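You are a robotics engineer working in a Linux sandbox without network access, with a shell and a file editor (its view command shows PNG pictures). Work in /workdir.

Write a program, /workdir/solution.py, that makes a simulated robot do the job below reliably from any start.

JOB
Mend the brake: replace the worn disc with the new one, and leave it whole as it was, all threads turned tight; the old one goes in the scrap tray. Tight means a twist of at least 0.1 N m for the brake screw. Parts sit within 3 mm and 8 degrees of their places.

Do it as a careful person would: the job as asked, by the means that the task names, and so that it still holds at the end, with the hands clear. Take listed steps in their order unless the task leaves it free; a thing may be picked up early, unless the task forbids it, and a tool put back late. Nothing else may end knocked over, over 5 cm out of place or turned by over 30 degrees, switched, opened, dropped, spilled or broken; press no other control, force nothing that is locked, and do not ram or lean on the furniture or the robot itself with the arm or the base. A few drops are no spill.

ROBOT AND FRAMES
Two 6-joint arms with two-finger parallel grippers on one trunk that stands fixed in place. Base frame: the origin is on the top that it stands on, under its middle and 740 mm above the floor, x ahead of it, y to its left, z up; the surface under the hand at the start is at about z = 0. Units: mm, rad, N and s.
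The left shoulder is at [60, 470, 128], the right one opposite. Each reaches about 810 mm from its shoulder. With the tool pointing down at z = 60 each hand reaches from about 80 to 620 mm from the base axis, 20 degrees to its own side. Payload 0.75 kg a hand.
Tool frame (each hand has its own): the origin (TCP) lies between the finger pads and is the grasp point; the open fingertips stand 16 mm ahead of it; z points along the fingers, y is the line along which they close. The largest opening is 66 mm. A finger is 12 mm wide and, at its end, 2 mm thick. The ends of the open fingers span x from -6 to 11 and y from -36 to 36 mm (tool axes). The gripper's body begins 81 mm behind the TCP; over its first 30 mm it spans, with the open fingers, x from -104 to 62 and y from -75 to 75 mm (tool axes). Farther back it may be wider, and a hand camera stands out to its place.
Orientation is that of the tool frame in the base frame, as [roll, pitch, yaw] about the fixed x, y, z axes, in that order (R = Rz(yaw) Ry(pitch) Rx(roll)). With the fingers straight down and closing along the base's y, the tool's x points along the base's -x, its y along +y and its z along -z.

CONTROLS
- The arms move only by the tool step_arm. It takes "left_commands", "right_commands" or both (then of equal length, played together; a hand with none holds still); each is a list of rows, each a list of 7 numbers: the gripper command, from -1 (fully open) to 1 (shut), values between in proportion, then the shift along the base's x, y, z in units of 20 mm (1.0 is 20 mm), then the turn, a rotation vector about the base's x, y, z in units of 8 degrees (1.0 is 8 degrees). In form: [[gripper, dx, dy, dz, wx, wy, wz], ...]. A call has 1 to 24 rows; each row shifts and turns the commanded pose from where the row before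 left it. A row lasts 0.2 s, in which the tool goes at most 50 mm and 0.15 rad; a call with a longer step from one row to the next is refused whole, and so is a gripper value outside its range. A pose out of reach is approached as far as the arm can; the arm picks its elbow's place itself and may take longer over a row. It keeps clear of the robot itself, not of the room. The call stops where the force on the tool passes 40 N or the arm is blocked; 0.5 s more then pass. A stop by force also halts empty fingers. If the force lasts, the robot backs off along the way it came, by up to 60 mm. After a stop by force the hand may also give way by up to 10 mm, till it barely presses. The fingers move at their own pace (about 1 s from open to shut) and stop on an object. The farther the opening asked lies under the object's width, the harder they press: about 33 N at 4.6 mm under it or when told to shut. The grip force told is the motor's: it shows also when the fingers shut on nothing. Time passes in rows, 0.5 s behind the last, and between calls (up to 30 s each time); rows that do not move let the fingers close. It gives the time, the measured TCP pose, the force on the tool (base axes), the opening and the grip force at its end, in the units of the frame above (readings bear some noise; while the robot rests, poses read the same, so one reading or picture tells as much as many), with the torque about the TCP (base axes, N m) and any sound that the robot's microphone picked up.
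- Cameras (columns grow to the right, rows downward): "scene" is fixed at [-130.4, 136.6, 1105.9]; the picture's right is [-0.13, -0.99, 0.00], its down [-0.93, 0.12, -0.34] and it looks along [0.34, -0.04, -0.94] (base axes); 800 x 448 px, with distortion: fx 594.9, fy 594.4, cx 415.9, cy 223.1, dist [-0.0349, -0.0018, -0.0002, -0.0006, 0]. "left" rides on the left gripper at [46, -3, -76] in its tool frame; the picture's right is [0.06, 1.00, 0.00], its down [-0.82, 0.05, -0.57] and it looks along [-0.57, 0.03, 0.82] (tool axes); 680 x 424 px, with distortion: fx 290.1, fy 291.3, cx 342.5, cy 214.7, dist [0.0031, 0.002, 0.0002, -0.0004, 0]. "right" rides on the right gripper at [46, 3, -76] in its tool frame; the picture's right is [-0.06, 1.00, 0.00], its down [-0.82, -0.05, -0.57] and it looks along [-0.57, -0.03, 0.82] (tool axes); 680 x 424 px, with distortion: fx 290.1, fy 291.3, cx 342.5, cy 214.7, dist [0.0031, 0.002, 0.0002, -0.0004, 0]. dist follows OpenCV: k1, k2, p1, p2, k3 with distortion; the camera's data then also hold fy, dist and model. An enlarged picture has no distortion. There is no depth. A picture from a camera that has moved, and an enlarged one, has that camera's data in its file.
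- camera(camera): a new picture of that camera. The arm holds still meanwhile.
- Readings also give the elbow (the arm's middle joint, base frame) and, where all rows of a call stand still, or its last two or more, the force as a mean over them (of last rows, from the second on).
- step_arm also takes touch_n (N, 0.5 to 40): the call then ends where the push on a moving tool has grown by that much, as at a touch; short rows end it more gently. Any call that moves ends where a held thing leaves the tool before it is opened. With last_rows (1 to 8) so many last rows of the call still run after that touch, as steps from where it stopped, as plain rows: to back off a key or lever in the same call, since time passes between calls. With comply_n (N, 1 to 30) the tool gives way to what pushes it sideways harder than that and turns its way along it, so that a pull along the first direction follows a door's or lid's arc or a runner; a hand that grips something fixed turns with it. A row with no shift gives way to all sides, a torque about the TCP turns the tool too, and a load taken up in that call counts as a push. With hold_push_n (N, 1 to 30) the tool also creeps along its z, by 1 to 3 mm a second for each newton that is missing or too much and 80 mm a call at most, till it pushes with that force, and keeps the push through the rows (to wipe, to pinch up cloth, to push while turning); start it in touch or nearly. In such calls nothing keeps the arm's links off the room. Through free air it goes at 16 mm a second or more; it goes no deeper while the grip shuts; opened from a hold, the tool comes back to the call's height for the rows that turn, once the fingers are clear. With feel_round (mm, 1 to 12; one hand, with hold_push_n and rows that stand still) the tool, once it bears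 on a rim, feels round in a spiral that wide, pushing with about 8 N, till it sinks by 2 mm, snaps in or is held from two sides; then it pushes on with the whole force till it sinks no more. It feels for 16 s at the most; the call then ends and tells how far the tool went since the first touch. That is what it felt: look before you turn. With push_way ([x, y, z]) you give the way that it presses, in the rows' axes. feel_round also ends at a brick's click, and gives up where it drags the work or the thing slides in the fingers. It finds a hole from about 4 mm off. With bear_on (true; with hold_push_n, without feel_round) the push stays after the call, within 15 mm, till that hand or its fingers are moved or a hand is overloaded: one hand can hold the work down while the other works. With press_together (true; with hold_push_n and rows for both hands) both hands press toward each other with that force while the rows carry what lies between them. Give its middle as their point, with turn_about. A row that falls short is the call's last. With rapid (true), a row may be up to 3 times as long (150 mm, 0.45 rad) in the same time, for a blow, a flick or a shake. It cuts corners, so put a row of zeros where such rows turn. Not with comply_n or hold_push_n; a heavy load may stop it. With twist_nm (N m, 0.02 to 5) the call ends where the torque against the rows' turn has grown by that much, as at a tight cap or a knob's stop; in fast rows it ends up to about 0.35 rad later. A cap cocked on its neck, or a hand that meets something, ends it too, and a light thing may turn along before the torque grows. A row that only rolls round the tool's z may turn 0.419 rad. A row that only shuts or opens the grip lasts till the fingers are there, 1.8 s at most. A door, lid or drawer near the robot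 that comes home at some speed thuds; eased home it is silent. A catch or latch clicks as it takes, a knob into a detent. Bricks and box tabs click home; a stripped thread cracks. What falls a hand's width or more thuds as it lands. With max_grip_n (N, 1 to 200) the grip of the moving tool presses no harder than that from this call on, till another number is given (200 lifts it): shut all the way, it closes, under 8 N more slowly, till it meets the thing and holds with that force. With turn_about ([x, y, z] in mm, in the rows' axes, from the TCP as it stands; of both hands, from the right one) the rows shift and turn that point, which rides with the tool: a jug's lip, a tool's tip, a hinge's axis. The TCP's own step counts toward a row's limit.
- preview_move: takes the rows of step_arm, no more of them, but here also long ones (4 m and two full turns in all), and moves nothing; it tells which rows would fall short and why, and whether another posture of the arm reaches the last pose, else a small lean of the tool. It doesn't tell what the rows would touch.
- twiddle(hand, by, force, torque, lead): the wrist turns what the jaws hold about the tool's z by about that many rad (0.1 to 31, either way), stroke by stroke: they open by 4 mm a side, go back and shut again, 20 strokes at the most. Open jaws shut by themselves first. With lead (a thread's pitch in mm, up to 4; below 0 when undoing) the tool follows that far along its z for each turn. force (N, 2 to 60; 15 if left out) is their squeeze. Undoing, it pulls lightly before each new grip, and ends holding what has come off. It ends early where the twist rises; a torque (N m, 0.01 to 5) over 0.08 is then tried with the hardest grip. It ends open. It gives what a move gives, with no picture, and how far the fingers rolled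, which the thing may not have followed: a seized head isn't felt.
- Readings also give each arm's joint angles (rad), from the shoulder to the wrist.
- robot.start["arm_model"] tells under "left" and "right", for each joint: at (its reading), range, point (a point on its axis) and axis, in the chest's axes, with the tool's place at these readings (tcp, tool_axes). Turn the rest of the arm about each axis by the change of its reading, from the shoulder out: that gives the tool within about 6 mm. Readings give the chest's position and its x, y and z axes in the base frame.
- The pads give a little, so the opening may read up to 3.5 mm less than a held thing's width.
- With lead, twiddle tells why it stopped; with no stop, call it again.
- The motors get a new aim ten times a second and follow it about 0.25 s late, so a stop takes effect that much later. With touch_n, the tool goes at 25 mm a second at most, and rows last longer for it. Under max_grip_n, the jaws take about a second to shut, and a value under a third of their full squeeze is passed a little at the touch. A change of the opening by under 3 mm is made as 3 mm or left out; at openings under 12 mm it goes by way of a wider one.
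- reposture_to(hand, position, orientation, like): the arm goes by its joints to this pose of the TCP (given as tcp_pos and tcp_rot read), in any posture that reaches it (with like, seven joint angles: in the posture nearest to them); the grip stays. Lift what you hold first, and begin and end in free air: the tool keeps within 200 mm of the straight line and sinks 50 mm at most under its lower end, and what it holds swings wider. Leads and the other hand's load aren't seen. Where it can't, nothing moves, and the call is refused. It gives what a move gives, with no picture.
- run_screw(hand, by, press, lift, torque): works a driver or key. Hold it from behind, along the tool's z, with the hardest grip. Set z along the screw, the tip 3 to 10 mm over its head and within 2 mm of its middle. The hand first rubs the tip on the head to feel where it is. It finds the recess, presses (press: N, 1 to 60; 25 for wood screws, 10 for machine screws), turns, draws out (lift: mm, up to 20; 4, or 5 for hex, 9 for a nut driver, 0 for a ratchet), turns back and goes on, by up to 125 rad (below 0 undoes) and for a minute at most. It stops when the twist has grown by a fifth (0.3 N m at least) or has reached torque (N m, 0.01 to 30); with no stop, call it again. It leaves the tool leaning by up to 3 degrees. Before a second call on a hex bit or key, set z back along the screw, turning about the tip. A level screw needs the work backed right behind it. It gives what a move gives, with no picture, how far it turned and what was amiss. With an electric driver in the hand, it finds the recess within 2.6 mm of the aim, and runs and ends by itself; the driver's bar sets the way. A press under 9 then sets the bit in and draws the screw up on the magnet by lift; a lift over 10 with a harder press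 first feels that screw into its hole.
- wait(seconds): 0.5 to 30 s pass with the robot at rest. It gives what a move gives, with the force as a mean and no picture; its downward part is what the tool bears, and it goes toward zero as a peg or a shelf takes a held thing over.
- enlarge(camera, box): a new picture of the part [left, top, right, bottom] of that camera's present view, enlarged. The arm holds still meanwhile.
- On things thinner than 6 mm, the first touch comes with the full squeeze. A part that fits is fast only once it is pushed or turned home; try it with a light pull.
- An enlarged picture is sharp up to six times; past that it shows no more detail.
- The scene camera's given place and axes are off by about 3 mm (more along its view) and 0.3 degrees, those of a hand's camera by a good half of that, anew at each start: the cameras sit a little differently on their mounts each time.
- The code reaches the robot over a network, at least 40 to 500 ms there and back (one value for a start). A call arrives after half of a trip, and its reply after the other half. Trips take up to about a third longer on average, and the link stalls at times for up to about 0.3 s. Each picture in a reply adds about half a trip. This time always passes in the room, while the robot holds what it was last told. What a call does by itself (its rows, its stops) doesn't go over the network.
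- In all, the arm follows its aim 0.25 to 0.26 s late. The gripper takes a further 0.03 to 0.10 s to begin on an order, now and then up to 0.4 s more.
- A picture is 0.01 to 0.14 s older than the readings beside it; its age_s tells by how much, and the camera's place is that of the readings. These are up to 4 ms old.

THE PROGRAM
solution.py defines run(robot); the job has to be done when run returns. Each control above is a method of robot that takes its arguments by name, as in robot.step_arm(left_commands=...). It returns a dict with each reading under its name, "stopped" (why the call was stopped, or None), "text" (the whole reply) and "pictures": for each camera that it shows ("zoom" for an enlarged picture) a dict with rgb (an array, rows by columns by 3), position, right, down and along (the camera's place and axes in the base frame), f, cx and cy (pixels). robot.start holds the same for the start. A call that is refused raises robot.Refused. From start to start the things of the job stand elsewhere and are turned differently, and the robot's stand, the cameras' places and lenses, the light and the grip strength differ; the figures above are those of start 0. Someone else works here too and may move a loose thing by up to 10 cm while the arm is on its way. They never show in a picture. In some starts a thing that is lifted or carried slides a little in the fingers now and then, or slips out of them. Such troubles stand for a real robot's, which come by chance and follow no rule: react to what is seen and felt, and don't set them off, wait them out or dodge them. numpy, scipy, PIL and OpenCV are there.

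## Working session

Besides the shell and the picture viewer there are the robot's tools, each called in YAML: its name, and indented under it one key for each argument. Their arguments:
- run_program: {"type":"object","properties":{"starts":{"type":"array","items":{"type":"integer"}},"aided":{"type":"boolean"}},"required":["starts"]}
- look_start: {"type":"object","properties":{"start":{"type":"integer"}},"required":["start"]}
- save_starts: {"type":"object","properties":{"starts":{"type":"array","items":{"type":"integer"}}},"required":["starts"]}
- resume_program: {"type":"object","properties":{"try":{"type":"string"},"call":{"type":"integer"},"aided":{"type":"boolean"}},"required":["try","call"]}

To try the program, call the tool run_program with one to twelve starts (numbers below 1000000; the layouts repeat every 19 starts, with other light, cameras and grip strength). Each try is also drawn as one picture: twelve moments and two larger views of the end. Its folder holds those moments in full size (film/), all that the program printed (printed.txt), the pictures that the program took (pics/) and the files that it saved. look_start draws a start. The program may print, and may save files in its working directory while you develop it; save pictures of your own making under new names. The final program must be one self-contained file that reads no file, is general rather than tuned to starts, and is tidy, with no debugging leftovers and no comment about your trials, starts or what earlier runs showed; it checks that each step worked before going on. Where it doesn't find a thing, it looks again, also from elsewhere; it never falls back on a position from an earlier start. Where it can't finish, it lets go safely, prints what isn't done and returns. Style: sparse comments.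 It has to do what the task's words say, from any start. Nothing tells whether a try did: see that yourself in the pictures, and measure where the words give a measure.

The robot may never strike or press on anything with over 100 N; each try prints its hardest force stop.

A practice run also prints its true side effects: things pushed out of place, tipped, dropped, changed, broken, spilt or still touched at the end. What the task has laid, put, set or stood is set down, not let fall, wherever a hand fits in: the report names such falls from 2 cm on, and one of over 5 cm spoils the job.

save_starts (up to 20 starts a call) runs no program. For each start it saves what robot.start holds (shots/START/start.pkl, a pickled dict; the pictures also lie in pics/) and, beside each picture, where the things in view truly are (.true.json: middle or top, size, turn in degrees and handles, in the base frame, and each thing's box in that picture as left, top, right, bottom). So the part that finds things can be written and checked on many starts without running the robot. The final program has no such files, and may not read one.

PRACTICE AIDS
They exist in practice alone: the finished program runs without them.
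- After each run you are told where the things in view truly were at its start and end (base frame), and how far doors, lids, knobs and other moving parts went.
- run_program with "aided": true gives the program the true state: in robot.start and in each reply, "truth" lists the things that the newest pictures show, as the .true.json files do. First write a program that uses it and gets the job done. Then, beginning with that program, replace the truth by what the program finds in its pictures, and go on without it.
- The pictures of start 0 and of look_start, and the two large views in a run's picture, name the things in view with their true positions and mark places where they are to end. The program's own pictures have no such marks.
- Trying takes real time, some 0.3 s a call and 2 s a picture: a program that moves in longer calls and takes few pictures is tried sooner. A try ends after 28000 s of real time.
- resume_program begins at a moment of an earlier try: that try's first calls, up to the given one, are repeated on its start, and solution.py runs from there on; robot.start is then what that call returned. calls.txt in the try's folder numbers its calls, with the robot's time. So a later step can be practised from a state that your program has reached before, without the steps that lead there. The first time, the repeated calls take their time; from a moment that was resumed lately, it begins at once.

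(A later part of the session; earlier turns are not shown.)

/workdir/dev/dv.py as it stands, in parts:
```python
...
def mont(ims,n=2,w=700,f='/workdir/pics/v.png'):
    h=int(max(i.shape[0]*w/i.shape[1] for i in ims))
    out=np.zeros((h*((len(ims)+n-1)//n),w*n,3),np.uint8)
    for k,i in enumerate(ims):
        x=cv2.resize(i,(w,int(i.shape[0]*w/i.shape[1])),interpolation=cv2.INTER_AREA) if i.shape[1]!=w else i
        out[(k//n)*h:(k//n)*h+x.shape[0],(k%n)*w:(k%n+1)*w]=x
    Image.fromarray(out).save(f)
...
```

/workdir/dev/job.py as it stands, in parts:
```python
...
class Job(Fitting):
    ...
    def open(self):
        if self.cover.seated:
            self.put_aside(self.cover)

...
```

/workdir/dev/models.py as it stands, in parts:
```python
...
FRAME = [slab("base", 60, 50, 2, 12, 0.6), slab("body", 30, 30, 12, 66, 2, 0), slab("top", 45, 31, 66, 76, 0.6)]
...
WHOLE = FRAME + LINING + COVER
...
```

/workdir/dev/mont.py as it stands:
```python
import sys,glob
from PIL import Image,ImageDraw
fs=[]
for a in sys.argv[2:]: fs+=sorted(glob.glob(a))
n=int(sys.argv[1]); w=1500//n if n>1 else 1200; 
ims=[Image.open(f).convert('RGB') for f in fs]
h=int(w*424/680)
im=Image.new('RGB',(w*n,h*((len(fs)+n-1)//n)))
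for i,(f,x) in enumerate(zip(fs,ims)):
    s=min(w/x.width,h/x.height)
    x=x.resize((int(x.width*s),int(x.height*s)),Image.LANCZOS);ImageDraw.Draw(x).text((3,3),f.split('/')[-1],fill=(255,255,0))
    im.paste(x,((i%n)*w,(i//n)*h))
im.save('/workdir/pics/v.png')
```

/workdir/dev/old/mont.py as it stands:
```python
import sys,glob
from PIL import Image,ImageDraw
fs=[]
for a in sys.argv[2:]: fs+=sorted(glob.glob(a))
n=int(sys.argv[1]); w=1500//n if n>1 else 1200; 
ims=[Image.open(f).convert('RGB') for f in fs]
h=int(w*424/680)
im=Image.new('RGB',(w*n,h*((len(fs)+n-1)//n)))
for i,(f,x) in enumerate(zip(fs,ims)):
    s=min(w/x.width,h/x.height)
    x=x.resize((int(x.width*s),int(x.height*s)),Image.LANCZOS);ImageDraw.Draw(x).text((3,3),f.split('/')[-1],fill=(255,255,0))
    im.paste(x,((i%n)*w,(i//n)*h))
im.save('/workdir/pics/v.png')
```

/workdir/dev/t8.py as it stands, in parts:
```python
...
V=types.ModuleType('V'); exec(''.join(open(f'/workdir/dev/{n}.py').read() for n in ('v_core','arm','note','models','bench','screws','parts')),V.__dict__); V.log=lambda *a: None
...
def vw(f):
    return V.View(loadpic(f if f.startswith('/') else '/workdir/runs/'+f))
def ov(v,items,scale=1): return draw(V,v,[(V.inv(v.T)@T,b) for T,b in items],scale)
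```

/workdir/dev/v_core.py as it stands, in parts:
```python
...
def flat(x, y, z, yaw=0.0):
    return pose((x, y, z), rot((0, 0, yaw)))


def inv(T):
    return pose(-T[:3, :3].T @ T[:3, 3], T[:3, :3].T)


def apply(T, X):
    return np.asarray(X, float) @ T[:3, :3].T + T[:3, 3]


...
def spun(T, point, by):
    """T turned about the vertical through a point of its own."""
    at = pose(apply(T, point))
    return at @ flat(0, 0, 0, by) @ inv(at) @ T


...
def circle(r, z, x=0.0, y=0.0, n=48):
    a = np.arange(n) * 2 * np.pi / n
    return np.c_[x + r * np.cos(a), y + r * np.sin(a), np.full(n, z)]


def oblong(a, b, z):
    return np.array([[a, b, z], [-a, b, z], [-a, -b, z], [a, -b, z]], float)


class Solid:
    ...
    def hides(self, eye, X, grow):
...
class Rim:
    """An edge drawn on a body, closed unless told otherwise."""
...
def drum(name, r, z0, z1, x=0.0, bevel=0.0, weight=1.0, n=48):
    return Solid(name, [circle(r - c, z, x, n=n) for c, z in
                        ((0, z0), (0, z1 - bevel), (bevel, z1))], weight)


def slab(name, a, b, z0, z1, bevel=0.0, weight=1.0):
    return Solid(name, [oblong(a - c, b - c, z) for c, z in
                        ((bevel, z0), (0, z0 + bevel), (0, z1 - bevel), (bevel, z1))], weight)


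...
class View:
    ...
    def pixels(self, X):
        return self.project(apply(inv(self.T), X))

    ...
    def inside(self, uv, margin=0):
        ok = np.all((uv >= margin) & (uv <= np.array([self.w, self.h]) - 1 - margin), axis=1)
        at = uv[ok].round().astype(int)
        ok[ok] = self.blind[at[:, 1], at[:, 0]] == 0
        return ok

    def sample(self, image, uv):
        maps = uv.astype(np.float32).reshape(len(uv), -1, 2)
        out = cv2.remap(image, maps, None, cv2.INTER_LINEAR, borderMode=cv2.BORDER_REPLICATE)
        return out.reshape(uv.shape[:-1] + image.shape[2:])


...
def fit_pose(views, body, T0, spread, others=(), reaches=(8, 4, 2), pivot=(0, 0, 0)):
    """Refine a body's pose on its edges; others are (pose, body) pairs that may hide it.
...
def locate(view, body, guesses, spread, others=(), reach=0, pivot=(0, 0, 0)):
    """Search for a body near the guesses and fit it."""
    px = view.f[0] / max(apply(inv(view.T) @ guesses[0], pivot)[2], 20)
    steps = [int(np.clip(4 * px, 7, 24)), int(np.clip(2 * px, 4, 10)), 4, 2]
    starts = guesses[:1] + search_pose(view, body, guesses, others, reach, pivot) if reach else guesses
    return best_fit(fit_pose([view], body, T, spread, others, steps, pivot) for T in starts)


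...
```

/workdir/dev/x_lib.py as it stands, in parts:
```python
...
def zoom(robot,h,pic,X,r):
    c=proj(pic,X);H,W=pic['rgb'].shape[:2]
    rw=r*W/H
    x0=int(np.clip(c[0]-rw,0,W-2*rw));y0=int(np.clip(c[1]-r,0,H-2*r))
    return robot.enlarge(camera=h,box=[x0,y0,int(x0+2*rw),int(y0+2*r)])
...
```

```bash
cd /workdir; cat runs/057_start9/log.txt | head -70; ls runs/057_start9/pics/*.png; python dev/mont.py 3 $(ls runs/057_start9/pics/*.png | tail -9)
```

```text
plan new disc 0.33 left lean 16 cam [-0.94  0.19  0.28] [170.77 -13.77  80.  ]
plan new disc 0.33 left lean 16 cam [-0.94  0.19  0.28] [170.77 -13.77  80.  ]
  fit new disc 1.00 133 [ 85.38 200.15  10.81] [-0.44  5.26 -0.22] [-1.28 -0.24 -0.62]
  fit new disc 1.00 233 [ 84.94 200.23  11.54] [-0.44  0.08  0.72] [ 0.38  0.05 -0.04]
take new disc [-0.09  0.31  0.67] [-0.27 -0.25  0.18] [-1.2  1.7  1.8] 578.6
   gripped 44.8 [-0.04  0.27  0.77] [-0.32 -0.46  0.29] [-0.84  0.97  2.73]
   lifted [  0.71  -1.42 -11.95] [-0.13 -0.16  0.31] [-0.9  0.1 -3. ]
  fit new disc 1.00 234 [ 83.96 201.88  51.24] [-0.48  0.02  0.24] [ 0.88 -0.38 -0.25]
  fit new disc 1.00 183 [220.34 -60.4  133.82] [0.05 0.03 0.03] [-0.16 -0.18  0.06]
  fit motor 0.93 136 [169.89 -14.58  91.94] [-0.88 -0.81  1.94] [ 1.38 -0.86 -0.26]
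  fit new disc 1.00 209 [170.32 -12.73 120.13] [-0.01  0.04  0.03] [-0.05  0.55  1.65]
  fit motor 0.69 165 [172.55  -9.89  89.93] [ 1.79  3.89 -0.07] [-0.02 -0.12  0.12]
  fit motor 0.88 204 [171.06  -9.14  88.22] [ 0.29  4.64 -1.78] [-1.26 -0.16  0.21]
  fit new disc 1.00 203 [170.44 -13.64 111.56] [ 0.01 -0.01 -0.04] [-0.03 -0.23 -0.27]
  fit motor 0.84 200 [170.09 -13.6   90.17] [-0.68  0.18  0.17] [-0.06  0.06 -0.08]
hover [ -0.32   0.1  -31.39] [ 0.44 -0.39  0.22] 601.2 [ -0.4  -17.13  -9.81  -0.82  -0.03   2.03]
   sunk [ -0.88  -0.17 -21.1 ] [-0.61 -0.59  0.14] [-0.8  2.6  0.8]
  fit new disc 1.00 198 [171.68 -13.64 101.1 ] [-0.01  0.    0.  ] [-0.04 -0.1  -0.69]
  fit motor 0.83 200 [171.05 -13.92  90.1 ] [ 0.28 -0.14  0.1 ] [-0.05  0.04  0.01]
  fit new disc 1.00 192 [173.12 -13.56  92.51] [ 0.01 -0.02 -0.03] [ 0.23  0.09 -0.61]
  fit motor 0.83 230 [170.61 -13.32  89.92] [-0.16  0.46 -0.08] [ 0.03  0.04 -0.13]
  fit new disc 1.00 188 [171.01 -14.37  91.08] [ 0. -0.  0.] [ 0.09 -0.05  0.05]
  fit motor 0.83 231 [170.86 -13.76  89.82] [ 0.09  0.01 -0.18] [-0.01  0.03 -0.02]
hover [ -0.11   0.62 -11.26] [ 0.23 -0.54  0.21] 606.5 [ -0.29 -19.82  -6.85  -1.17  -3.04   3.01]
   sunk [-0.06 -0.66 -0.96] [-0.84 -0.81  0.14] [-1.5  2.8  0.1]
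  fit new disc 0.99 182 [170.88 -13.19  80.9 ] [-0.01 -0.02 -0.06] [ 0.01 -0.32 -0.05]
  fit motor 0.78 255 [170.89 -13.46  90.15] [0.12 0.31 0.15] [-0.05  0.09  0.08]
  fit motor 0.82 268 [170.94 -13.34  90.16] [0.17 0.43 0.16] [-0.04  0.97  0.12]
   seated [-0.13  0.04 -0.48] [-1.69 -0.03  0.28] [-2.4  6.1  5. ]
  fit motor 0.77 240 [172.5  -14.2   85.33] [ 1.73 -0.43 -4.67] [-1.21 -0.87  0.64]
  fit new disc 0.98 119 [171.59 -14.13  84.63] [ 0.82 -0.36  4.63] [ 0.25  0.31 -0.11]
  fit motor 0.77 239 [170.77 -13.77  90.  ] [-0.  0. -0.] [ 0. -0.  0.]
  fit motor 0.77 239 [170.77 -13.77  89.99] [-0.    0.   -0.01] [ 0. -0.  0.]
  fit new disc 0.98 119 [171.59 -14.14  84.64] [ 0.82 -0.36  4.64] [ 0.26  0.31 -0.11]
  fit motor 0.77 238 [170.77 -13.77  90.  ] [-0.  0. -0.] [-0. -0. -0.]
  fit motor 0.77 238 [170.77 -13.78  90.  ] [-0. -0. -0.] [-0. -0. -0.]
   left [ 0.24 -0.86  4.64] [ 0.26  0.31 -0.11] [('joint', [171.0, -14.0, 52.0], -129.0, 0), ('new d', [171.0, -13.0, 80.0], -130.0, 0), ('press', [153.0, 230.0, 13.0], -129.0, 0), ('green', [153.0, 230.0, 27.0], -130.0, 0), ('brake', [175.0, 256.0, 21.0], 128.0, 0), ('brake', [131.0, 204.0, 21.0], 147.0, 0)]
saved step6 at 360 t 617.8
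plan cover 0.68 left lean 12 cam [-0.53 -0.82  0.22] [170.77 -13.77  88.  ]
plan cover 0.68 left lean 12 cam [-0.53 -0.82  0.22] [170.77 -13.77  88.  ]
  fit cover 0.93 132 [159.78 221.14  21.4 ] [  5.97 -10.41  11.72] [ 0.55 -0.22  0.11]
  fit cover 0.95 169 [159.67 220.37  20.7 ] [-0.11 -0.77 -0.7 ] [0.25 0.29 0.03]
take cover [-0.79 -0.01 -0.11] [-0.43 -0.42 -0.25] [-0.6  0.9  1.4] 631.5
   gripped 49.4 [-1.   -0.23  0.02] [-0.58 -0.33 -0.37] [-0.76  0.55  2.04]
   lifted [ 1.14 -3.49 -9.95] [-0.32 -0.01  0.06] [ 1.1  0.5 -8.6]
  fit cover 0.98 173 [158.73 223.33  57.71] [ 0.43 -0.68 -0.79] [-0.18  0.16  0.13]
  fit cover 0.95 169 [211.62 -69.75 130.01] [ 0.    0.08 -0.14] [ 0.09  0.02 -0.  ]
  fit motor 0.83 92 [173.5  -17.43  97.66] [ 2.73 -3.66  7.66] [ 1.35 -0.58 -0.25]
  fit cover 0.95 212 [170.41 -12.55 117.29] [0.01 0.03 0.03] [ 0.04 -0.02 -0.01]
  fit motor 0.67 64 [169.82 -10.7   89.91] [-0.95  3.07 -0.09] [ 0.04 -0.08  0.14]
  fit motor 1.00 88 [169.   -10.74  86.7 ] [-1.77  3.03 -3.3 ] [-0.65 -0.12  0.26]
  fit cover 0.95 212 [171.27 -14.07 112.37] [0.02 0.02 0.01] [-0.02 -0.22 -0.03]
  fit motor 0.97 105 [170.29 -12.32  89.88] [-0.47  1.46 -0.12] [ 0.01 -0.03  0.04]
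hover [ -0.29   0.26 -24.1 ] [ 0.16 -0.34  0.07] 652.8 [ -1.91 -29.67 -14.97   7.44  -0.13  -2.82]
   sunk [ -0.05   2.1  -21.58] [ 0.22 -0.57  0.03] [-2.3  6.   1. ]
   sunk [  0.97   4.08 -19.8 ] [ 0.33 -0.97 -2.8 ] [ 1.3 -4.9  3.8]
   sunk [  1.35   4.09 -19.04] [-0.07 -1.03 -5.57] [ 1.8 -5.8  5.2]
   sunk [  1.4    2.66 -18.69] [ 0.01 -0.75 -3.09] [-1.  -0.2 -2.5]
   sunk [  0.54   2.3  -19.09] [ 0.23 -0.48 -0.68] [-3.   5.4 -1.8]
   sunk [  0.02   3.13 -19.91] [ 0.32 -0.53  2.14] [-3.1  3.1 -1.4]
   sunk [ -0.74   3.67 -20.75] [ 0.56 -0.54  4.82] [-3.   3.  -1.6]
   sunk [ -0.52   3.27 -20.49] [ 0.17 -0.71  3.11] [-1.1  0.5  2.3]
   sunk [  0.72   3.79 -19.26] [ 0.15 -1.1   0.46] [ 0.6 -6.9  6.1]
  fit cover 0.36 79 [171.01 -18.63 112.04] [ 0.89 -1.07  4.78] [0.72 0.86 2.55]
  fit cover 1.00 237 [171.06 -16.26 108.33] [0.94 1.3  1.08] [  3.16 -22.61  -4.35]
  fit motor 0.97 106 [171.1  -13.82  90.01] [ 0.34 -0.04  0.01] [ 0.03 -0.03 -0.03]
TROUBLE putting the cover back the cover does not go on 663.8
Traceback (most recent call last):
  File "solution.py", line 1708, in work
    step()
runs/057_start9/pics/368_zoom.png
runs/057_start9/pics/370_zoom.png
runs/057_start9/pics/379_zoom.png
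runs/057_start9/pics/384_zoom.png
runs/057_start9/pics/387_zoom.png
runs/057_start9/pics/394_zoom.png
runs/057_start9/pics/396_zoom.png
runs/057_start9/pics/398_zoom.png
runs/057_start9/pics/400_zoom.png
runs/057_start9/pics/402_zoom.png
runs/057_start9/pics/408_zoom.png
runs/057_start9/pics/412_zoom.png
runs/057_start9/pics/414_zoom.png
runs/057_start9/pics/422_zoom.png
runs/057_start9/pics/425_zoom.png
runs/057_start9/pics/428_zoom.png
runs/057_start9/pics/433_zoom.png
runs/057_start9/pics/447_zoom.png
```

View /workdir/pics/v.png

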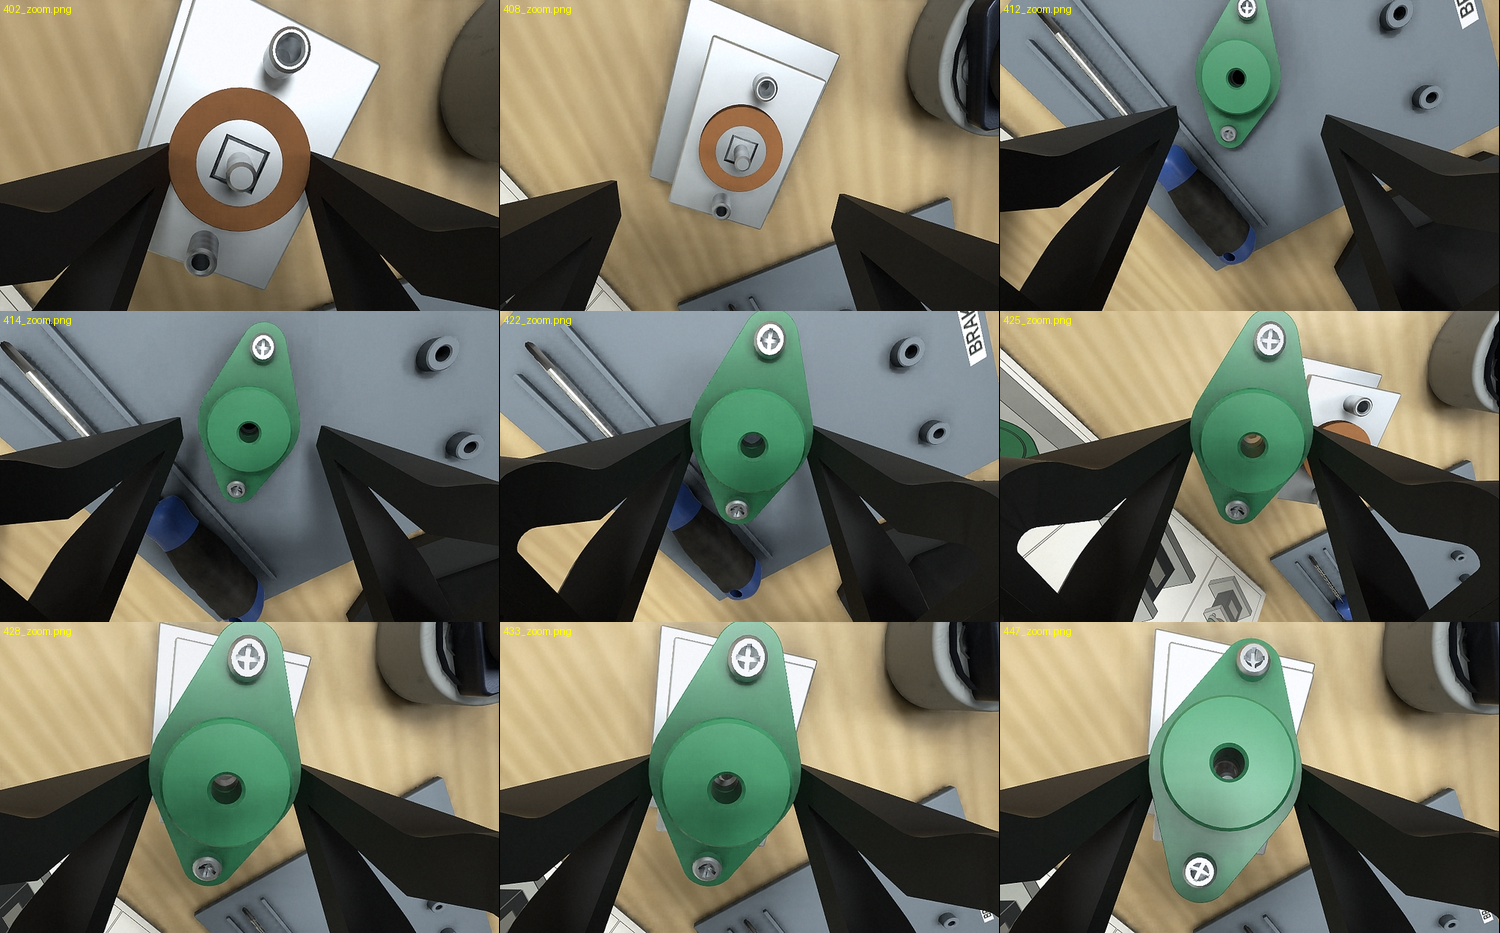

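```bash
cd /workdir; tail -32 runs/057_start9/calls.txt | cut -c1-420; cat dev/dv.py dev/t8.py; cat runs/057_start9/pics/408_zoom.json
```

```text
366 627.5 s step_arm
367 629.0 s step_arm
368 630.0 s step_arm
369 631.5 s step_arm
370 633.2 s step_arm
371 634.9 s step_arm
372 636.8 s step_arm
373 637.0 s enlarge
374 641.3 s step_arm
375 642.4 s step_arm
376 642.6 s enlarge
377 644.4 s step_arm
378 645.4 s step_arm
379 645.6 s enlarge
380 646.8 s step_arm
381 647.7 s step_arm
382 648.6 s step_arm
383 649.6 s step_arm
384 649.8 s enlarge
385 650.9 s step_arm
386 651.9 s step_arm
387 652.8 s step_arm
388 654.8 s step_arm
389 655.9 s step_arm
390 657.0 s step_arm
391 658.1 s step_arm
392 659.2 s step_arm
393 660.4 s step_arm
394 661.5 s step_arm
395 662.7 s step_arm
396 663.8 s step_arm
397 664.1 s enlarge
import sys,json,glob,pickle,os
sys.path.insert(0,'/workdir/dev')
import numpy as np, cv2
from PIL import Image
np.set_printoptions(precision=2,suppress=True,linewidth=170)
def loadpic(f):
    f=f.replace('.png','').replace('.json','')
    d=json.load(open(f+'.json')); d['rgb']=np.array(Image.open(f+'.png').convert('RGB')); return d
def draw(V,view,items,scale=1):
    im=cv2.resize(view.rgb,None,fx=scale,fy=scale,interpolation=cv2.INTER_CUBIC)
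    cols=[(255,0,0),(255,0,255),(0,255,255),(255,255,0),(0,0,255)]
    for j,(T,body) in enumerate(items):
        X,uv,n,o=V.edge_points(view,T,body,[x for k,x in enumerate(items) if k!=j],gap=4)
        for u in ((uv+.5)*scale-.5).round().astype(int): im[u[1],u[0]]=cols[j%5]; im[u[1],min(u[0]+1,im.shape[1]-1)]=cols[j%5]
    return im
def mont(ims,n=2,w=700,f='/workdir/pics/v.png'):
    h=int(max(i.shape[0]*w/i.shape[1] for i in ims))
    out=np.zeros((h*((len(ims)+n-1)//n),w*n,3),np.uint8)
    for k,i in enumerate(ims):
        x=cv2.resize(i,(w,int(i.shape[0]*w/i.shape[1])),interpolation=cv2.INTER_AREA) if i.shape[1]!=w else i
        out[(k//n)*h:(k//n)*h+x.shape[0],(k%n)*w:(k%n+1)*w]=x
    Image.fromarray(out).save(f)
def fitdims(V,mk,d,keys,sets,reach=3,iters=4,verbose=True):
    """sets: list of [views, T]; joint fit of dims and poses by finite differences on matched edges"""
    from scipy.optimize import least_squares
    for it in range(iters):
        body=mk(d); data=[]
        for S in sets:
            S[1],s,c=V.fit_pose(S[0],body,S[1],(10,10,10,4,4,5),(reach,),pivot=(0,0,90))
            rows,r,J,w=V.fit_pose.last
            cols=[]
            for k in keys:
                d2=dict(d);d2[k]+=0.1;b2=mk(d2);col=[]
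                for view,C,X,found,normal,trust,owner in rows:
                    Tc=V.inv(C)@S[1];uv=view.project(V.apply(Tc,X));dd=np.zeros(len(X))
                    for i in np.unique(owner):
                        if body[i].points.shape==b2[i].points.shape and np.allclose(body[i].points,b2[i].points): continue
                        def sd(piece):
                            L=view.project(V.apply(Tc,piece.outline(Tc))).astype(np.float32)
                            return np.array([cv2.pointPolygonTest(L,(float(a),float(b)),True) for a,b in uv[owner==i]]),L.mean(0)
                        a,c0=sd(body[i]);b,_=sd(b2[i])
                        dd[owner==i]=(b-a)/0.1*np.sign(((uv[owner==i]-c0)*normal[owner==i]).sum(1))
                    col.append(dd)
                cols.append(np.concatenate(col))
            data.append((J,np.array(cols).T,r,w,s))
        H=np.eye(len(keys))*0.5;g=np.zeros(len(keys))
        for J,K,r,w,s in data:
            A=np.linalg.inv(J.T@(J*w[:,None])+np.eye(6)*1e-3);B=J.T@(K*w[:,None])
            H+=K.T@(K*w[:,None])-B.T@A@B;g+=K.T@(w*r)-B.T@A@(J.T@(w*r))
        dl=np.linalg.solve(H,g)
        for k,x in zip(keys,dl): d[k]=d[k]+x
    if verbose: print(' '.join(f"{k}={d[k]:.2f}±{e:.2f}" for k,e in zip(keys,np.sqrt(np.diag(np.linalg.inv(H))))),np.array([x[4] for x in data]))
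def bundle(V,mk,d,sets,reaches=(8,5,3,2),free=(0,1,2,3,4,5),sd=None):
    """d: dict of dims; sets: list of [view, C, T, others]; joint least squares on distances to the projected outlines"""
    from scipy.optimize import least_squares
    keys=list(d); x0=np.array([d[k] for k in keys],float); free=list(free)
    for reach in reaches:
        body=mk(d); data=[]
        for v,C,T,others in sets:
            X,uv,n,o=V.edge_points(v,V.inv(C)@T,body,[(V.inv(C)@To,b) for To,b in others]); off,st=V.nearest_edges(v,uv,n,reach)
            k=st>3; data.append((uv[k]+off[k,None]*n[k],n[k],o[k]))
        def poses(x):
            out=[]
            for j,S in enumerate(sets):
                e=np.zeros(6); e[free]=x[len(keys)+j*len(free):][:len(free)]; out.append(S[2]@V.pose(e[:3],V.rot(e[3:]/100)))
            return out
        def res(x):
            b=mk(dict(zip(keys,x))); r=[(x[:len(keys)]-x0)/np.array([(sd or {}).get(k,3) for k in keys]),x[len(keys):]/10]
            for (v,C,_,_),T,(p,n,o) in zip(sets,poses(x),data):
                Tc=V.inv(C)@T; rr=np.zeros(len(p))
                for i in np.unique(o):
                    L=v.project(V.apply(Tc,b[i].outline(Tc))); q=p[o==i][:,None]; e=np.diff(L,axis=0)
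                    t=np.clip(((q-L[:-1])*e).sum(2)/((e*e).sum(1)+1e-9),0,1); df=q-L[:-1]-t[...,None]*e
                    k=(df**2).sum(2).argmin(1); rr[o==i]=(df[np.arange(len(k)),k]*n[o==i]).sum(1)
                r.append(rr)
            return np.concatenate(r)
        o=least_squares(res,np.r_[[d[k] for k in keys],np.zeros(len(sets)*len(free))],loss='cauchy',f_scale=max(.5,reach/4),diff_step=None,max_nfev=12)
        for S,T in zip(sets,poses(o.x)): S[2]=T
        d.update(zip(keys,o.x))
    cov=np.sqrt(np.diag(np.linalg.inv(o.jac.T@o.jac)))*0.6
    print(' '.join(f"{k}={d[k]:.2f}±{e:.2f}" for k,e in zip(keys,cov)),'share %.2f'%(np.abs(o.fun)<1).mean())
import sys,time; sys.path.insert(0,'/workdir/dev')
from dv import *
import types
V=types.ModuleType('V'); exec(''.join(open(f'/workdir/dev/{n}.py').read() for n in ('v_core','arm','note','models','bench','screws','parts')),V.__dict__); V.log=lambda *a: None
def things(s):
    d={}
    for f in glob.glob(f'/workdir/shots/{s}/pics/000_*.true.json'):
        for t in json.load(open(f))['things']:
            if 'centre' in t: d[t['name']]=t
    return d
def vw(f):
    return V.View(loadpic(f if f.startswith('/') else '/workdir/runs/'+f))
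def ov(v,items,scale=1): return draw(V,v,[(V.inv(v.T)@T,b) for T,b in items],scale)
{"position": [166.1, -73.7, 283.9], "right": [-0.9434, 0.3308, 0.0267], "down": [0.2803, 0.7513, 0.5975], "along": [0.1776, 0.571, -0.8015], "f": 494.1, "cx": 310.0, "cy": 364.3, "age_s": 0.03}
```

```bash
cd /workdir; cat > dev/t34.py <<'E'
exec(open('/workdir/dev/t8.py').read())
ims=[]
for n in (408,402,394):
    v=vw(f'057_start9/pics/{n}_zoom.png')
    M=V.flat(171,-14,0,np.radians(-129))
    body=V.FRAME+(V.LINING if n>400 else V.HUB)+V.STUDS
    T,s,c=V.locate(v,body,[V.spun(M,(0,0,90),a) for a in np.radians([0,-4,4,-8,8])],(8,8,8,3,3,4),(),20,(0,0,90))
    print(n,s,c,V.apply(T,(0,0,90)))
    ims.append(ov(v,[(T,body)],2))
    if n==408:
        T,s,c=V.locate(v,V.FRAME+V.LINING,[V.spun(M,(0,0,90),a) for a in np.radians([0,-4,4,-8,8])],(8,8,8,3,3,4),(),20,(0,0,90))
        print(n,s,c,V.apply(T,(0,0,90)))
        ims.append(ov(v,[(T,body)],2))
mont([ims[0][:700,300:1000],ims[1][:700,300:1000]],2,700)
E
python dev/t34.py
```

```text
408 0.9316037735849056 395 [176.82  -5.89  93.34]
408 0.8757396449704142 296 [176.87  -5.76  93.02]
402 0.776735459662289 414 [175.62  -8.93  91.84]
394 0.7662921348314606 341 [175.7   -7.94  90.94]
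```

View /workdir/pics/v.png

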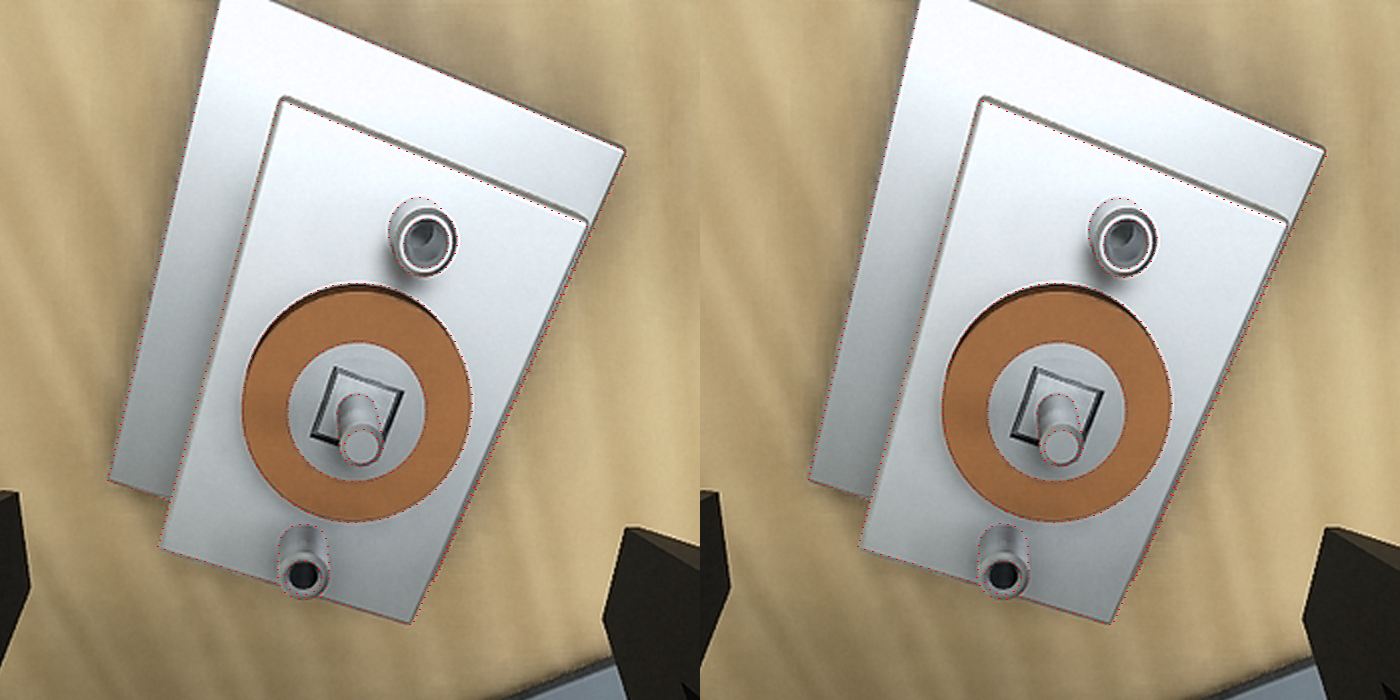

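```bash
cd /workdir; cat > dev/t34.py <<'E'
exec(open('/workdir/dev/t8.py').read())
ims=[]
for n,box in ((402,(300,0,560,200)),(394,(150,0,410,200)),(433,(190,0,450,200)),(402,(180,224,440,424))):
    v=vw(f'057_start9/pics/{n}_zoom.png')
    ims.append(cv2.resize(v.rgb[box[1]:box[3],box[0]:box[2]],None,fx=3,fy=3,interpolation=cv2.INTER_CUBIC))
mont(ims,2,780)
E
python dev/t34.py
```

```text
(no output)
```

View /workdir/pics/v.png

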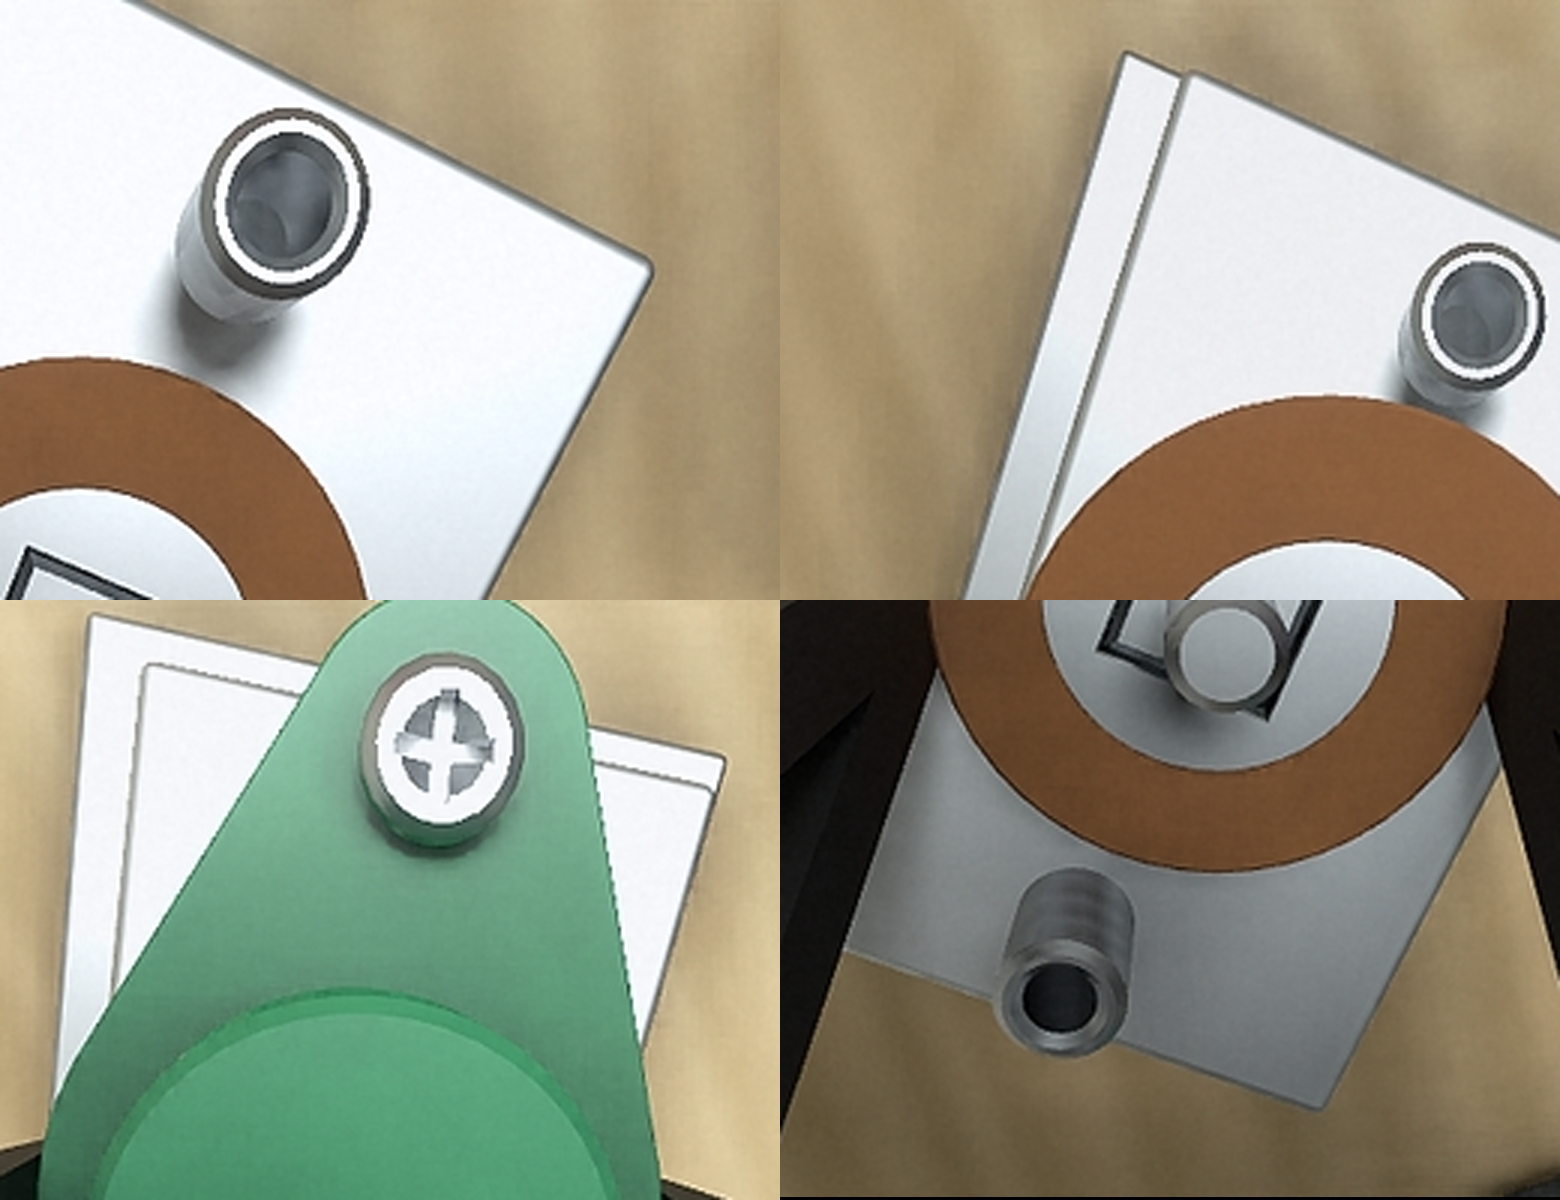

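```bash
cd /workdir; cat > dev/t34.py <<'E'
exec(open('/workdir/dev/t8.py').read())
P=V.PITCH
ST=[V.drum("shaft", 4, 84, 104, bevel=0.8), V.Rim("end", V.circle(3.2, 104.05)),
    *(V.drum("post", 5.5, 76, 92, x, 0.8) for x in (P, -P)), *(V.Rim("top", V.circle(r, 92.05, x)) for x in (P, -P) for r in (4.7,3.85))]
FR=V.FRAME+[V.Rim("face",V.oblong(44.4,30.4,76.05)),V.Rim("face",V.oblong(59.4,49.4,12.05))]
def profile(v,T,a,b,z,name):
    for lab,p0,p1,nrm in (("+x",(a,-b*.8),(a,b*.8),(1,0)),("-x",(-a,-b*.8),(-a,b*.8),(-1,0)),("+y",(-a*.8,b),(a*.8,b),(0,1)),("-y",(-a*.8,-b),(a*.8,-b),(0,-1))):
        s=np.arange(-1.8,1.3,0.15); pts=np.linspace(p0,p1,40)
        X=np.array([[(*(p+np.array(nrm)*d),z) for d in s] for p in pts])
        uv=v.pixels(V.apply(T,X.reshape(-1,3))).reshape(40,len(s),2)
        g=v.sample(v.rgb.astype(np.float32),uv)[...,2]
        ok=v.inside(uv[:,0],3)&v.inside(uv[:,-1],3)&(g[:,0]>110)
        if ok.sum()>5: print(name,lab,ok.sum(),' '.join('%3d'%x for x in np.median(g[ok],0)))
print(' '*10,' '.join('%3d'%round(x*10) for x in np.arange(-1.8,1.3,0.15)))
for n in (408,402,394,400):
    v=vw(f'057_start9/pics/{n}_zoom.png')
    M=V.flat(171,-14,0,np.radians(-129))
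    lin=V.LINING if n>400 else []
    T,s,c=V.locate(v,FR+lin+ST,[V.spun(M,(0,0,90),a) for a in np.radians([0,-4,4,-8,8])],(8,8,8,3,3,4),(),20,(0,0,90))
    print(n,s,c,V.apply(T,(0,0,90)))
    T2,s,c=V.fit_pose([v],lin+ST,T,(8,8,8,.3,.3,4),(),(4,2),(0,0,90))
    print(n,s,c,V.apply(T2,(0,0,90)), 'eye',V.apply(V.inv(T),v.T[:3,3]))
    profile(v,T,45,31,76,'top ');profile(v,T,60,50,12,'base')
E
python dev/t34.py
```

```text
           -18 -16 -15 -14 -12 -11  -9  -8  -6  -5  -3  -2   0   1   3   4   6   7   9  10  12
408 0.8099415204678363 554 [176.77  -5.9   93.65]
408 0.919431279620853 194 [176.85  -5.76  93.11] eye [ 54.66  28.83 282.58]
top  +x 40 253 254 254 253 253 253 253 253 254 254 254 254 254 250 230 194 154 130 120 124 136
top  -x 35 137 137 138 139 141 141 138 131 124 112 101  97  92  94  97  99  97  95  92  91  89
top  +y 40 202 204 205 199 193 179 167 157 147 139 134 132 131 130 132 134 136 138 139 140 141
top  -y 40 195 196 188 175 157 137 119 111 114 116 111 108 102 100 106 112 113 110 107 105 106
base +x 35 254 254 254 254 254 253 239 211 170 130 104  97 103 110 113 113 111 110 109 109 109
base -x 39 153 152 152 152 152 152 151 150 151 151 150 150 150 150 150 150 150 149 149 149 148
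base +y 40 191 192 193 195 196 190 179 164 147 134 125 118 113 109 105 101  97  95  94  94  94
base -y 40 149 129 117 116 120 123 122 117 106 101  97 103 109 114 115 113 110 107 106 107 107
402 0.6890547263681592 554 [175.62  -8.96  91.81]
402 0.9548022598870056 338 [175.6   -8.96  91.92] eye [ 14.43   8.41 175.63]
top  +x 26 254 254 254 254 254 254 254 254 254 251 226 181 145 116 109 126 130 122 120 121 122
top  -x 16 112 112 112 112 113 113 114 111 106 100  92  88  87  86  85  79  72  69  69  69  69
top  +y 24 243 247 244 216 182 158 146 134 119 129 182 230 233 227 227 228 228 228 228 227 226
top  -y 31 139 138 133 126 114  94  80  86 107 112 107 102 104 104  97  97  97  97 100 102 103
base +x 28 254 254 254 254 253 254 254 254 254 254 254 254 254 254 254 254 254 254 254 254 254
base -x 26 132 132 132 132 132 131 131 131 131 131 130 130 130 130 129 130 130 130 130 130 130
base +y 30 221 221 221 222 224 226 225 210 177 138 118 109 104 100  98  98  99  99  97  94  94
base -y 28 228 228 228 228 228 228 228 227 227 227 226 226 226 227 227 227 227 227 227 227 227
394 0.6301939058171745 455 [175.7   -7.89  91.42]
394 0.8145695364238411 123 [175.71  -7.9   91.09] eye [ 14.3    7.2  206.53]
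top  +x 40 241 241 241 241 241 241 241 242 243 239 219 178 139 112 110 117 120 115 112 112 111
top  -x 29 130 130 129 130 129 131 133 130 122 109  97  90  87  88  89  86  81  78  75  75  74
top  +y 18 241 242 242 229 200 173 153 139 125 122 155 203 238 240 238 239 240 240 240 240 240
top  -y 20 234 224 211 182 140 106  98 122 131 101  79  84 100 104  98  95  97  97  97  97  97
base +x 40 241 241 241 241 241 241 242 242 239 226 202 174 147 125 111 108 112 118 120 118 114
base -x 9 129 129 129 130 130 130 130 129 129 129 129 129 130 130 130 130 130 130 131 131 131
base +y 29 224 223 223 223 226 232 233 221 193 159 131 114 105  99  97  97  96  97  99  97  96
400 0.6439024390243903 396 [175.58  -8.53  90.55]
400 0.8713450292397661 149 [175.88  -8.32  91.82] eye [ 16.49   7.82 187.19]
top  +x 37 254 254 254 254 255 255 253 234 191 151 125 127 140 139 132 132 132 132 132 132 133
top  -x 28 137 137 137 137 137 137 136 136 136 136 136 136 135 135 135 135 135 136 136 132 122
top  +y 23 254 254 255 251 233 202 177 162 148 138 150 211 251 253 253 252 254 254 253 253 253
top  -y 32 157 156 156 159 159 155 141 116 107 110  99 112 119 120 118 116 114 114 113 113 114
base +x 37 254 254 254 254 254 254 254 254 254 255 255 255 253 244 224 195 168 145 128 122 129
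base -x 29 148 149 149 149 149 148 149 149 149 149 149 149 150 152 153 154 154 154 154 154 154
base +y 30 251 250 249 248 250 252 241 229 209 187 154 131 120 117 114 111 110 112 111 110 108
base -y 24 254 254 254 254 254 254 254 254 254 254 254 254 254 254 254 254 255 254 254 251 244
```

```bash
cd /workdir; cat > dev/t35.py <<'E'
exec(open('/workdir/dev/t8.py').read())
P=V.PITCH
ST=[V.drum("shaft", 4, 84, 104, bevel=0.8), V.Rim("end", V.circle(3.2, 104.05)),
    *(V.drum("post", 5.5, 76, 92, x, 0.8) for x in (P, -P)), *(V.Rim("top", V.circle(r, 92.05, x)) for x in (P, -P) for r in (4.7,3.85))]
def profile(v,T,a,b,z,name,body):
    out=[]
    eye=V.apply(V.inv(T),v.T[:3,3])
    for lab,p0,p1,nrm in (("+x",(a,-b*.9),(a,b*.9),(1,0)),("-x",(-a,-b*.9),(-a,b*.9),(-1,0)),("+y",(-a*.9,b),(a*.9,b),(0,1)),("-y",(-a*.9,-b),(a*.9,-b),(0,-1))):
        s=np.arange(-2.2,1.6,0.05); pts=np.linspace(p0,p1,40)
        X=np.array([[(*(p+np.array(nrm)*d),z) for d in s] for p in pts])
        uv=v.pixels(V.apply(T,X.reshape(-1,3))).reshape(40,len(s),2)
        g=v.sample(cv2.GaussianBlur(v.rgb.astype(np.float32),(0,0),.5),uv)
        ok=v.inside(uv[:,0],3)&v.inside(uv[:,-1],3)&(g[:,0,2]>80)
        for piece in body:
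            if isinstance(piece,V.Solid): ok&=~piece.hides(eye,X[:,0]+(0,0,.5),.3)&~piece.hides(eye,X[:,-1]+(0,0,.5),.3)
        if ok.sum()>8:
            m=np.median(g[ok],0); d=np.linalg.norm(m[4:]-m[:-4],axis=1); d=np.convolve(d,np.ones(5)/5,'same'); ss=s[2:-2]
            pk=[i for i in range(1,len(d)-1) if d[i]>=d[i-1] and d[i]>d[i+1] and d[i]>8]
            pk=sorted(sorted(pk,key=lambda i:-d[i])[:2])
            out.append(lab+' '+' '.join('%+.2f(%d)'%(ss[i],d[i]) for i in pk))
    print('   ',name,' | '.join(out))
for run,M in (('053_start9',(171,-14,-129)),('051_start15',(173,19,127)),('051_start18',(112,29,-92))):
  fs=sorted(glob.glob(f'/workdir/runs/{run}/pics/*zoom.png'))
  for f in fs[::max(1,len(fs)//12)]:
    v=vw(f)
    M0=V.flat(M[0],M[1],0,np.radians(M[2]))
    if np.linalg.norm(v.T[:3,3]-V.apply(M0,(0,0,90)))>260: continue
    T,s,c=V.locate(v,V.WHOLE,[V.spun(M0,(0,0,90),a) for a in np.radians([0,-4,4,-8,8])],(8,8,8,3,3,4),(),20,(0,0,90))
    if s<0.6: continue
    T2,s2,c2=V.fit_pose([v],V.FRAME[:2]+[V.slab("top",45,31,66,76,.6,0)]+V.LINING+V.COVER,T,(8,8,8,1,1,4),(),(4,2),(0,0,90))
    print(run,os.path.basename(f),'%.2f'%s,c,V.apply(V.inv(T)@T2,(0,0,90))-(0,0,90),'eye',V.apply(V.inv(T),v.T[:3,3]),'right',v.T[:3,0]@T[:3,:3])
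    profile(v,T2,45,31,76,'top ',V.COVER);profile(v,T2,60,50,12,'base',V.WHOLE[1:])
E
python dev/t35.py
```

```text
053_start9 303_zoom.png 0.79 333 [-1.01 -0.    1.11] eye [-70.65   0.43 227.76] right [-0.06  1.    0.  ]
    top  +x -1.30(34) -0.35(11) | +y -1.30(54) -0.60(65) | -y -0.80(70) -0.15(77)
    base +y -1.15(53) -0.20(11) | -y -0.15(63) +0.55(21)
053_start9 305_zoom.png 0.94 465 [ 0.06  0.   -0.04] eye [-56.9   -0.51 182.82] right [-0.06  1.   -0.01]
    top  +y -0.45(81) -0.05(84) | -y -0.65(112) -0.10(110)
    base 
051_start15 015_zoom.png 0.85 292 [ 0.15 -0.01 -0.25] eye [-46.46  31.3  289.67] right [0.82 0.56 0.05]
    top  +x -0.65(31) | -x +0.50(33) | +y -1.30(34) -0.15(11) | -y -1.25(35) +0.15(26)
    base -x -0.10(49) | +y -1.40(8) -0.05(26)
051_start15 077_zoom.png 0.71 316 [ 0.01  0.06 -0.17] eye [-71.53  -2.12 340.96] right [0.03 1.   0.03]
    top  -x +0.90(33) | +y -1.30(19) | -y -0.75(36) +0.10(39)
    base -x +0.20(27) | +y -0.10(19) | -y -0.20(40)
051_start15 091_zoom.png 0.70 384 [-0.09  0.04  0.01] eye [-73.68   2.57 326.56] right [ 0.04  1.   -0.  ]
    top  -x +0.90(31) | +y -1.30(27) -0.20(12) | -y -0.80(52) -0.00(58)
    base +y -0.05(23) | -y -0.20(55)
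051_start15 112_zoom.png 0.74 407 [-0.06  0.04  0.03] eye [-72.91   2.   333.52] right [ 0.03  1.   -0.  ]
    top  -x +0.90(38) | +y -1.25(24) -0.25(10) | -y -0.75(50) -0.00(54)
    base +y -0.10(23) | -y -0.20(54)
051_start15 140_zoom.png 0.66 370 [-0.18  0.05  0.08] eye [-78.06   0.68 329.38] right [ 0.04  1.   -0.  ]
    top  -x +0.95(39) | +y -1.25(17) -0.25(8) | -y -0.75(50) -0.05(55)
    base -x +0.45(58) | +y -0.10(23) | -y -0.15(52)
051_start15 162_zoom.png 0.96 385 [-0.04  0.04 -0.05] eye [-27.33  -7.23 338.74] right [0.07 1.   0.06]
    top  +x -0.00(48) | +y -1.35(12) -0.40(12) | -y -0.70(53) +0.10(56)
    base +y -1.35(18) -0.25(16) | -y -0.15(51) +0.80(8)
051_start15 177_zoom.png 0.98 493 [-0.04  0.04  0.03] eye [-18.51 -12.35 321.75] right [0.04 1.   0.06]
    top  +x -0.05(53) | +y -1.45(9) -0.35(14) | -y -0.65(73) +0.05(85)
    base +y -1.25(15) -0.20(22) | -y -0.15(75) +0.60(15)
051_start15 192_zoom.png 0.98 490 [-0.06  0.04  0.04] eye [-17.51  -9.33 323.05] right [0.05 1.   0.06]
    top  +x -0.00(48) | +y -1.40(16) -0.35(10) | -y -0.65(64) +0.10(77)
    base -y -0.15(66) +0.65(13)
051_start15 215_zoom.png 0.98 493 [-0.05  0.04  0.05] eye [-22.2   -8.59 325.6 ] right [0.06 1.   0.06]
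    top  +x -0.00(49) | +y -1.50(15) -0.45(8) | -y -0.65(64) +0.05(76)
    base -y -0.20(65) +0.65(12)
051_start18 085_zoom.png 0.75 293 [0.26 0.5  2.65] eye [-35.11  56.45 340.54] right [-0.03  0.97 -0.26]
    top  -x +0.15(42) +1.35(10) | +y -1.10(36) +0.80(15) | -y -1.10(46)
    base -x -0.10(22) | +y -1.35(31) +0.15(18)
051_start18 109_zoom.png 0.69 360 [0.12 0.07 0.34] eye [-36.53  52.76 321.1 ] right [-0.01  0.97 -0.25]
    top  -x +0.05(47) +1.30(14) | +y -1.15(45) +0.75(22) | -y -0.95(52)
    base -x -0.15(29) | +y -1.35(44) +0.05(25)
051_start18 148_zoom.png 0.69 357 [0.09 0.16 0.61] eye [-45.68  64.38 310.6 ] right [-0.    0.95 -0.31]
    top  -x +0.05(49) +1.25(20) | +y -0.65(46) +1.35(11) | -y -0.60(50)
    base -x -1.10(8) -0.15(30) | +y -1.15(46) +0.40(21)
051_start18 173_zoom.png 0.75 388 [0.15 0.05 0.32] eye [-34.78  58.27 318.05] right [-0.01  0.96 -0.27]
    top  -x +0.10(44) +1.25(22) | +y -1.15(40) +1.05(24) | -y -1.10(50)
    base -x -0.10(30) | +y -1.30(40) +0.25(20)
051_start18 190_zoom.png 0.71 366 [0.23 0.81 3.48] eye [-42.87  58.93 326.61] right [-0.02  0.96 -0.29]
    top  -x +0.10(57) +1.35(16) | +y -1.10(52) +0.90(26) | -y -1.20(54)
    base -x -1.50(9) -0.10(31) | +y -1.40(47) +0.15(28)
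051_start18 213_zoom.png 0.79 410 [ 0.12 -0.07 -0.18] eye [-43.17  62.27 322.65] right [-0.02  0.96 -0.27]
    top  -x +0.15(48) +1.30(18) | +y -1.05(45) +1.25(26) | -y -1.10(50)
    base -x -0.10(28) | +y -1.25(38) +0.40(19)
051_start18 252_zoom.png 0.77 397 [ 0.12 -0.03 -0.05] eye [-43.32  61.9  325.97] right [-0.02  0.96 -0.27]
    top  -x +0.15(48) +1.35(15) | +y -1.05(45) +1.15(26) | -y -1.20(51)
    base -x -0.20(28) | +y -1.25(41) +0.35(20)
051_start18 298_zoom.png 0.86 331 [-0.    0.01  0.06] eye [ -8.89  56.43 338.43] right [-0.01  0.97 -0.24]
    top  +x -0.05(44) +1.35(47) | +y -0.95(31) +0.90(16) | -y -1.25(50)
    base +x -0.25(46) | +y -1.45(35) +0.15(21)
051_start18 318_zoom.png 0.89 463 [-0.02 -0.11 -0.33] eye [ -3.73  57.84 317.06] right [ 0.02  0.97 -0.25]
    top  +x -0.00(58) +0.70(62) | +y -0.90(29) +1.15(28) | -y -1.35(58)
    base +x -0.20(57) | +y -1.40(39) +0.25(23)
051_start18 364_zoom.png 0.89 478 [-0.04 -0.13 -0.43] eye [  6.25  55.87 326.06] right [ 0.03  0.97 -0.24]
    top  +x +0.15(64) +0.80(71) | +y -1.05(30) +1.05(29) | -y -1.25(65)
    base +x -0.15(61) | +y -1.30(35) +0.15(28)
```

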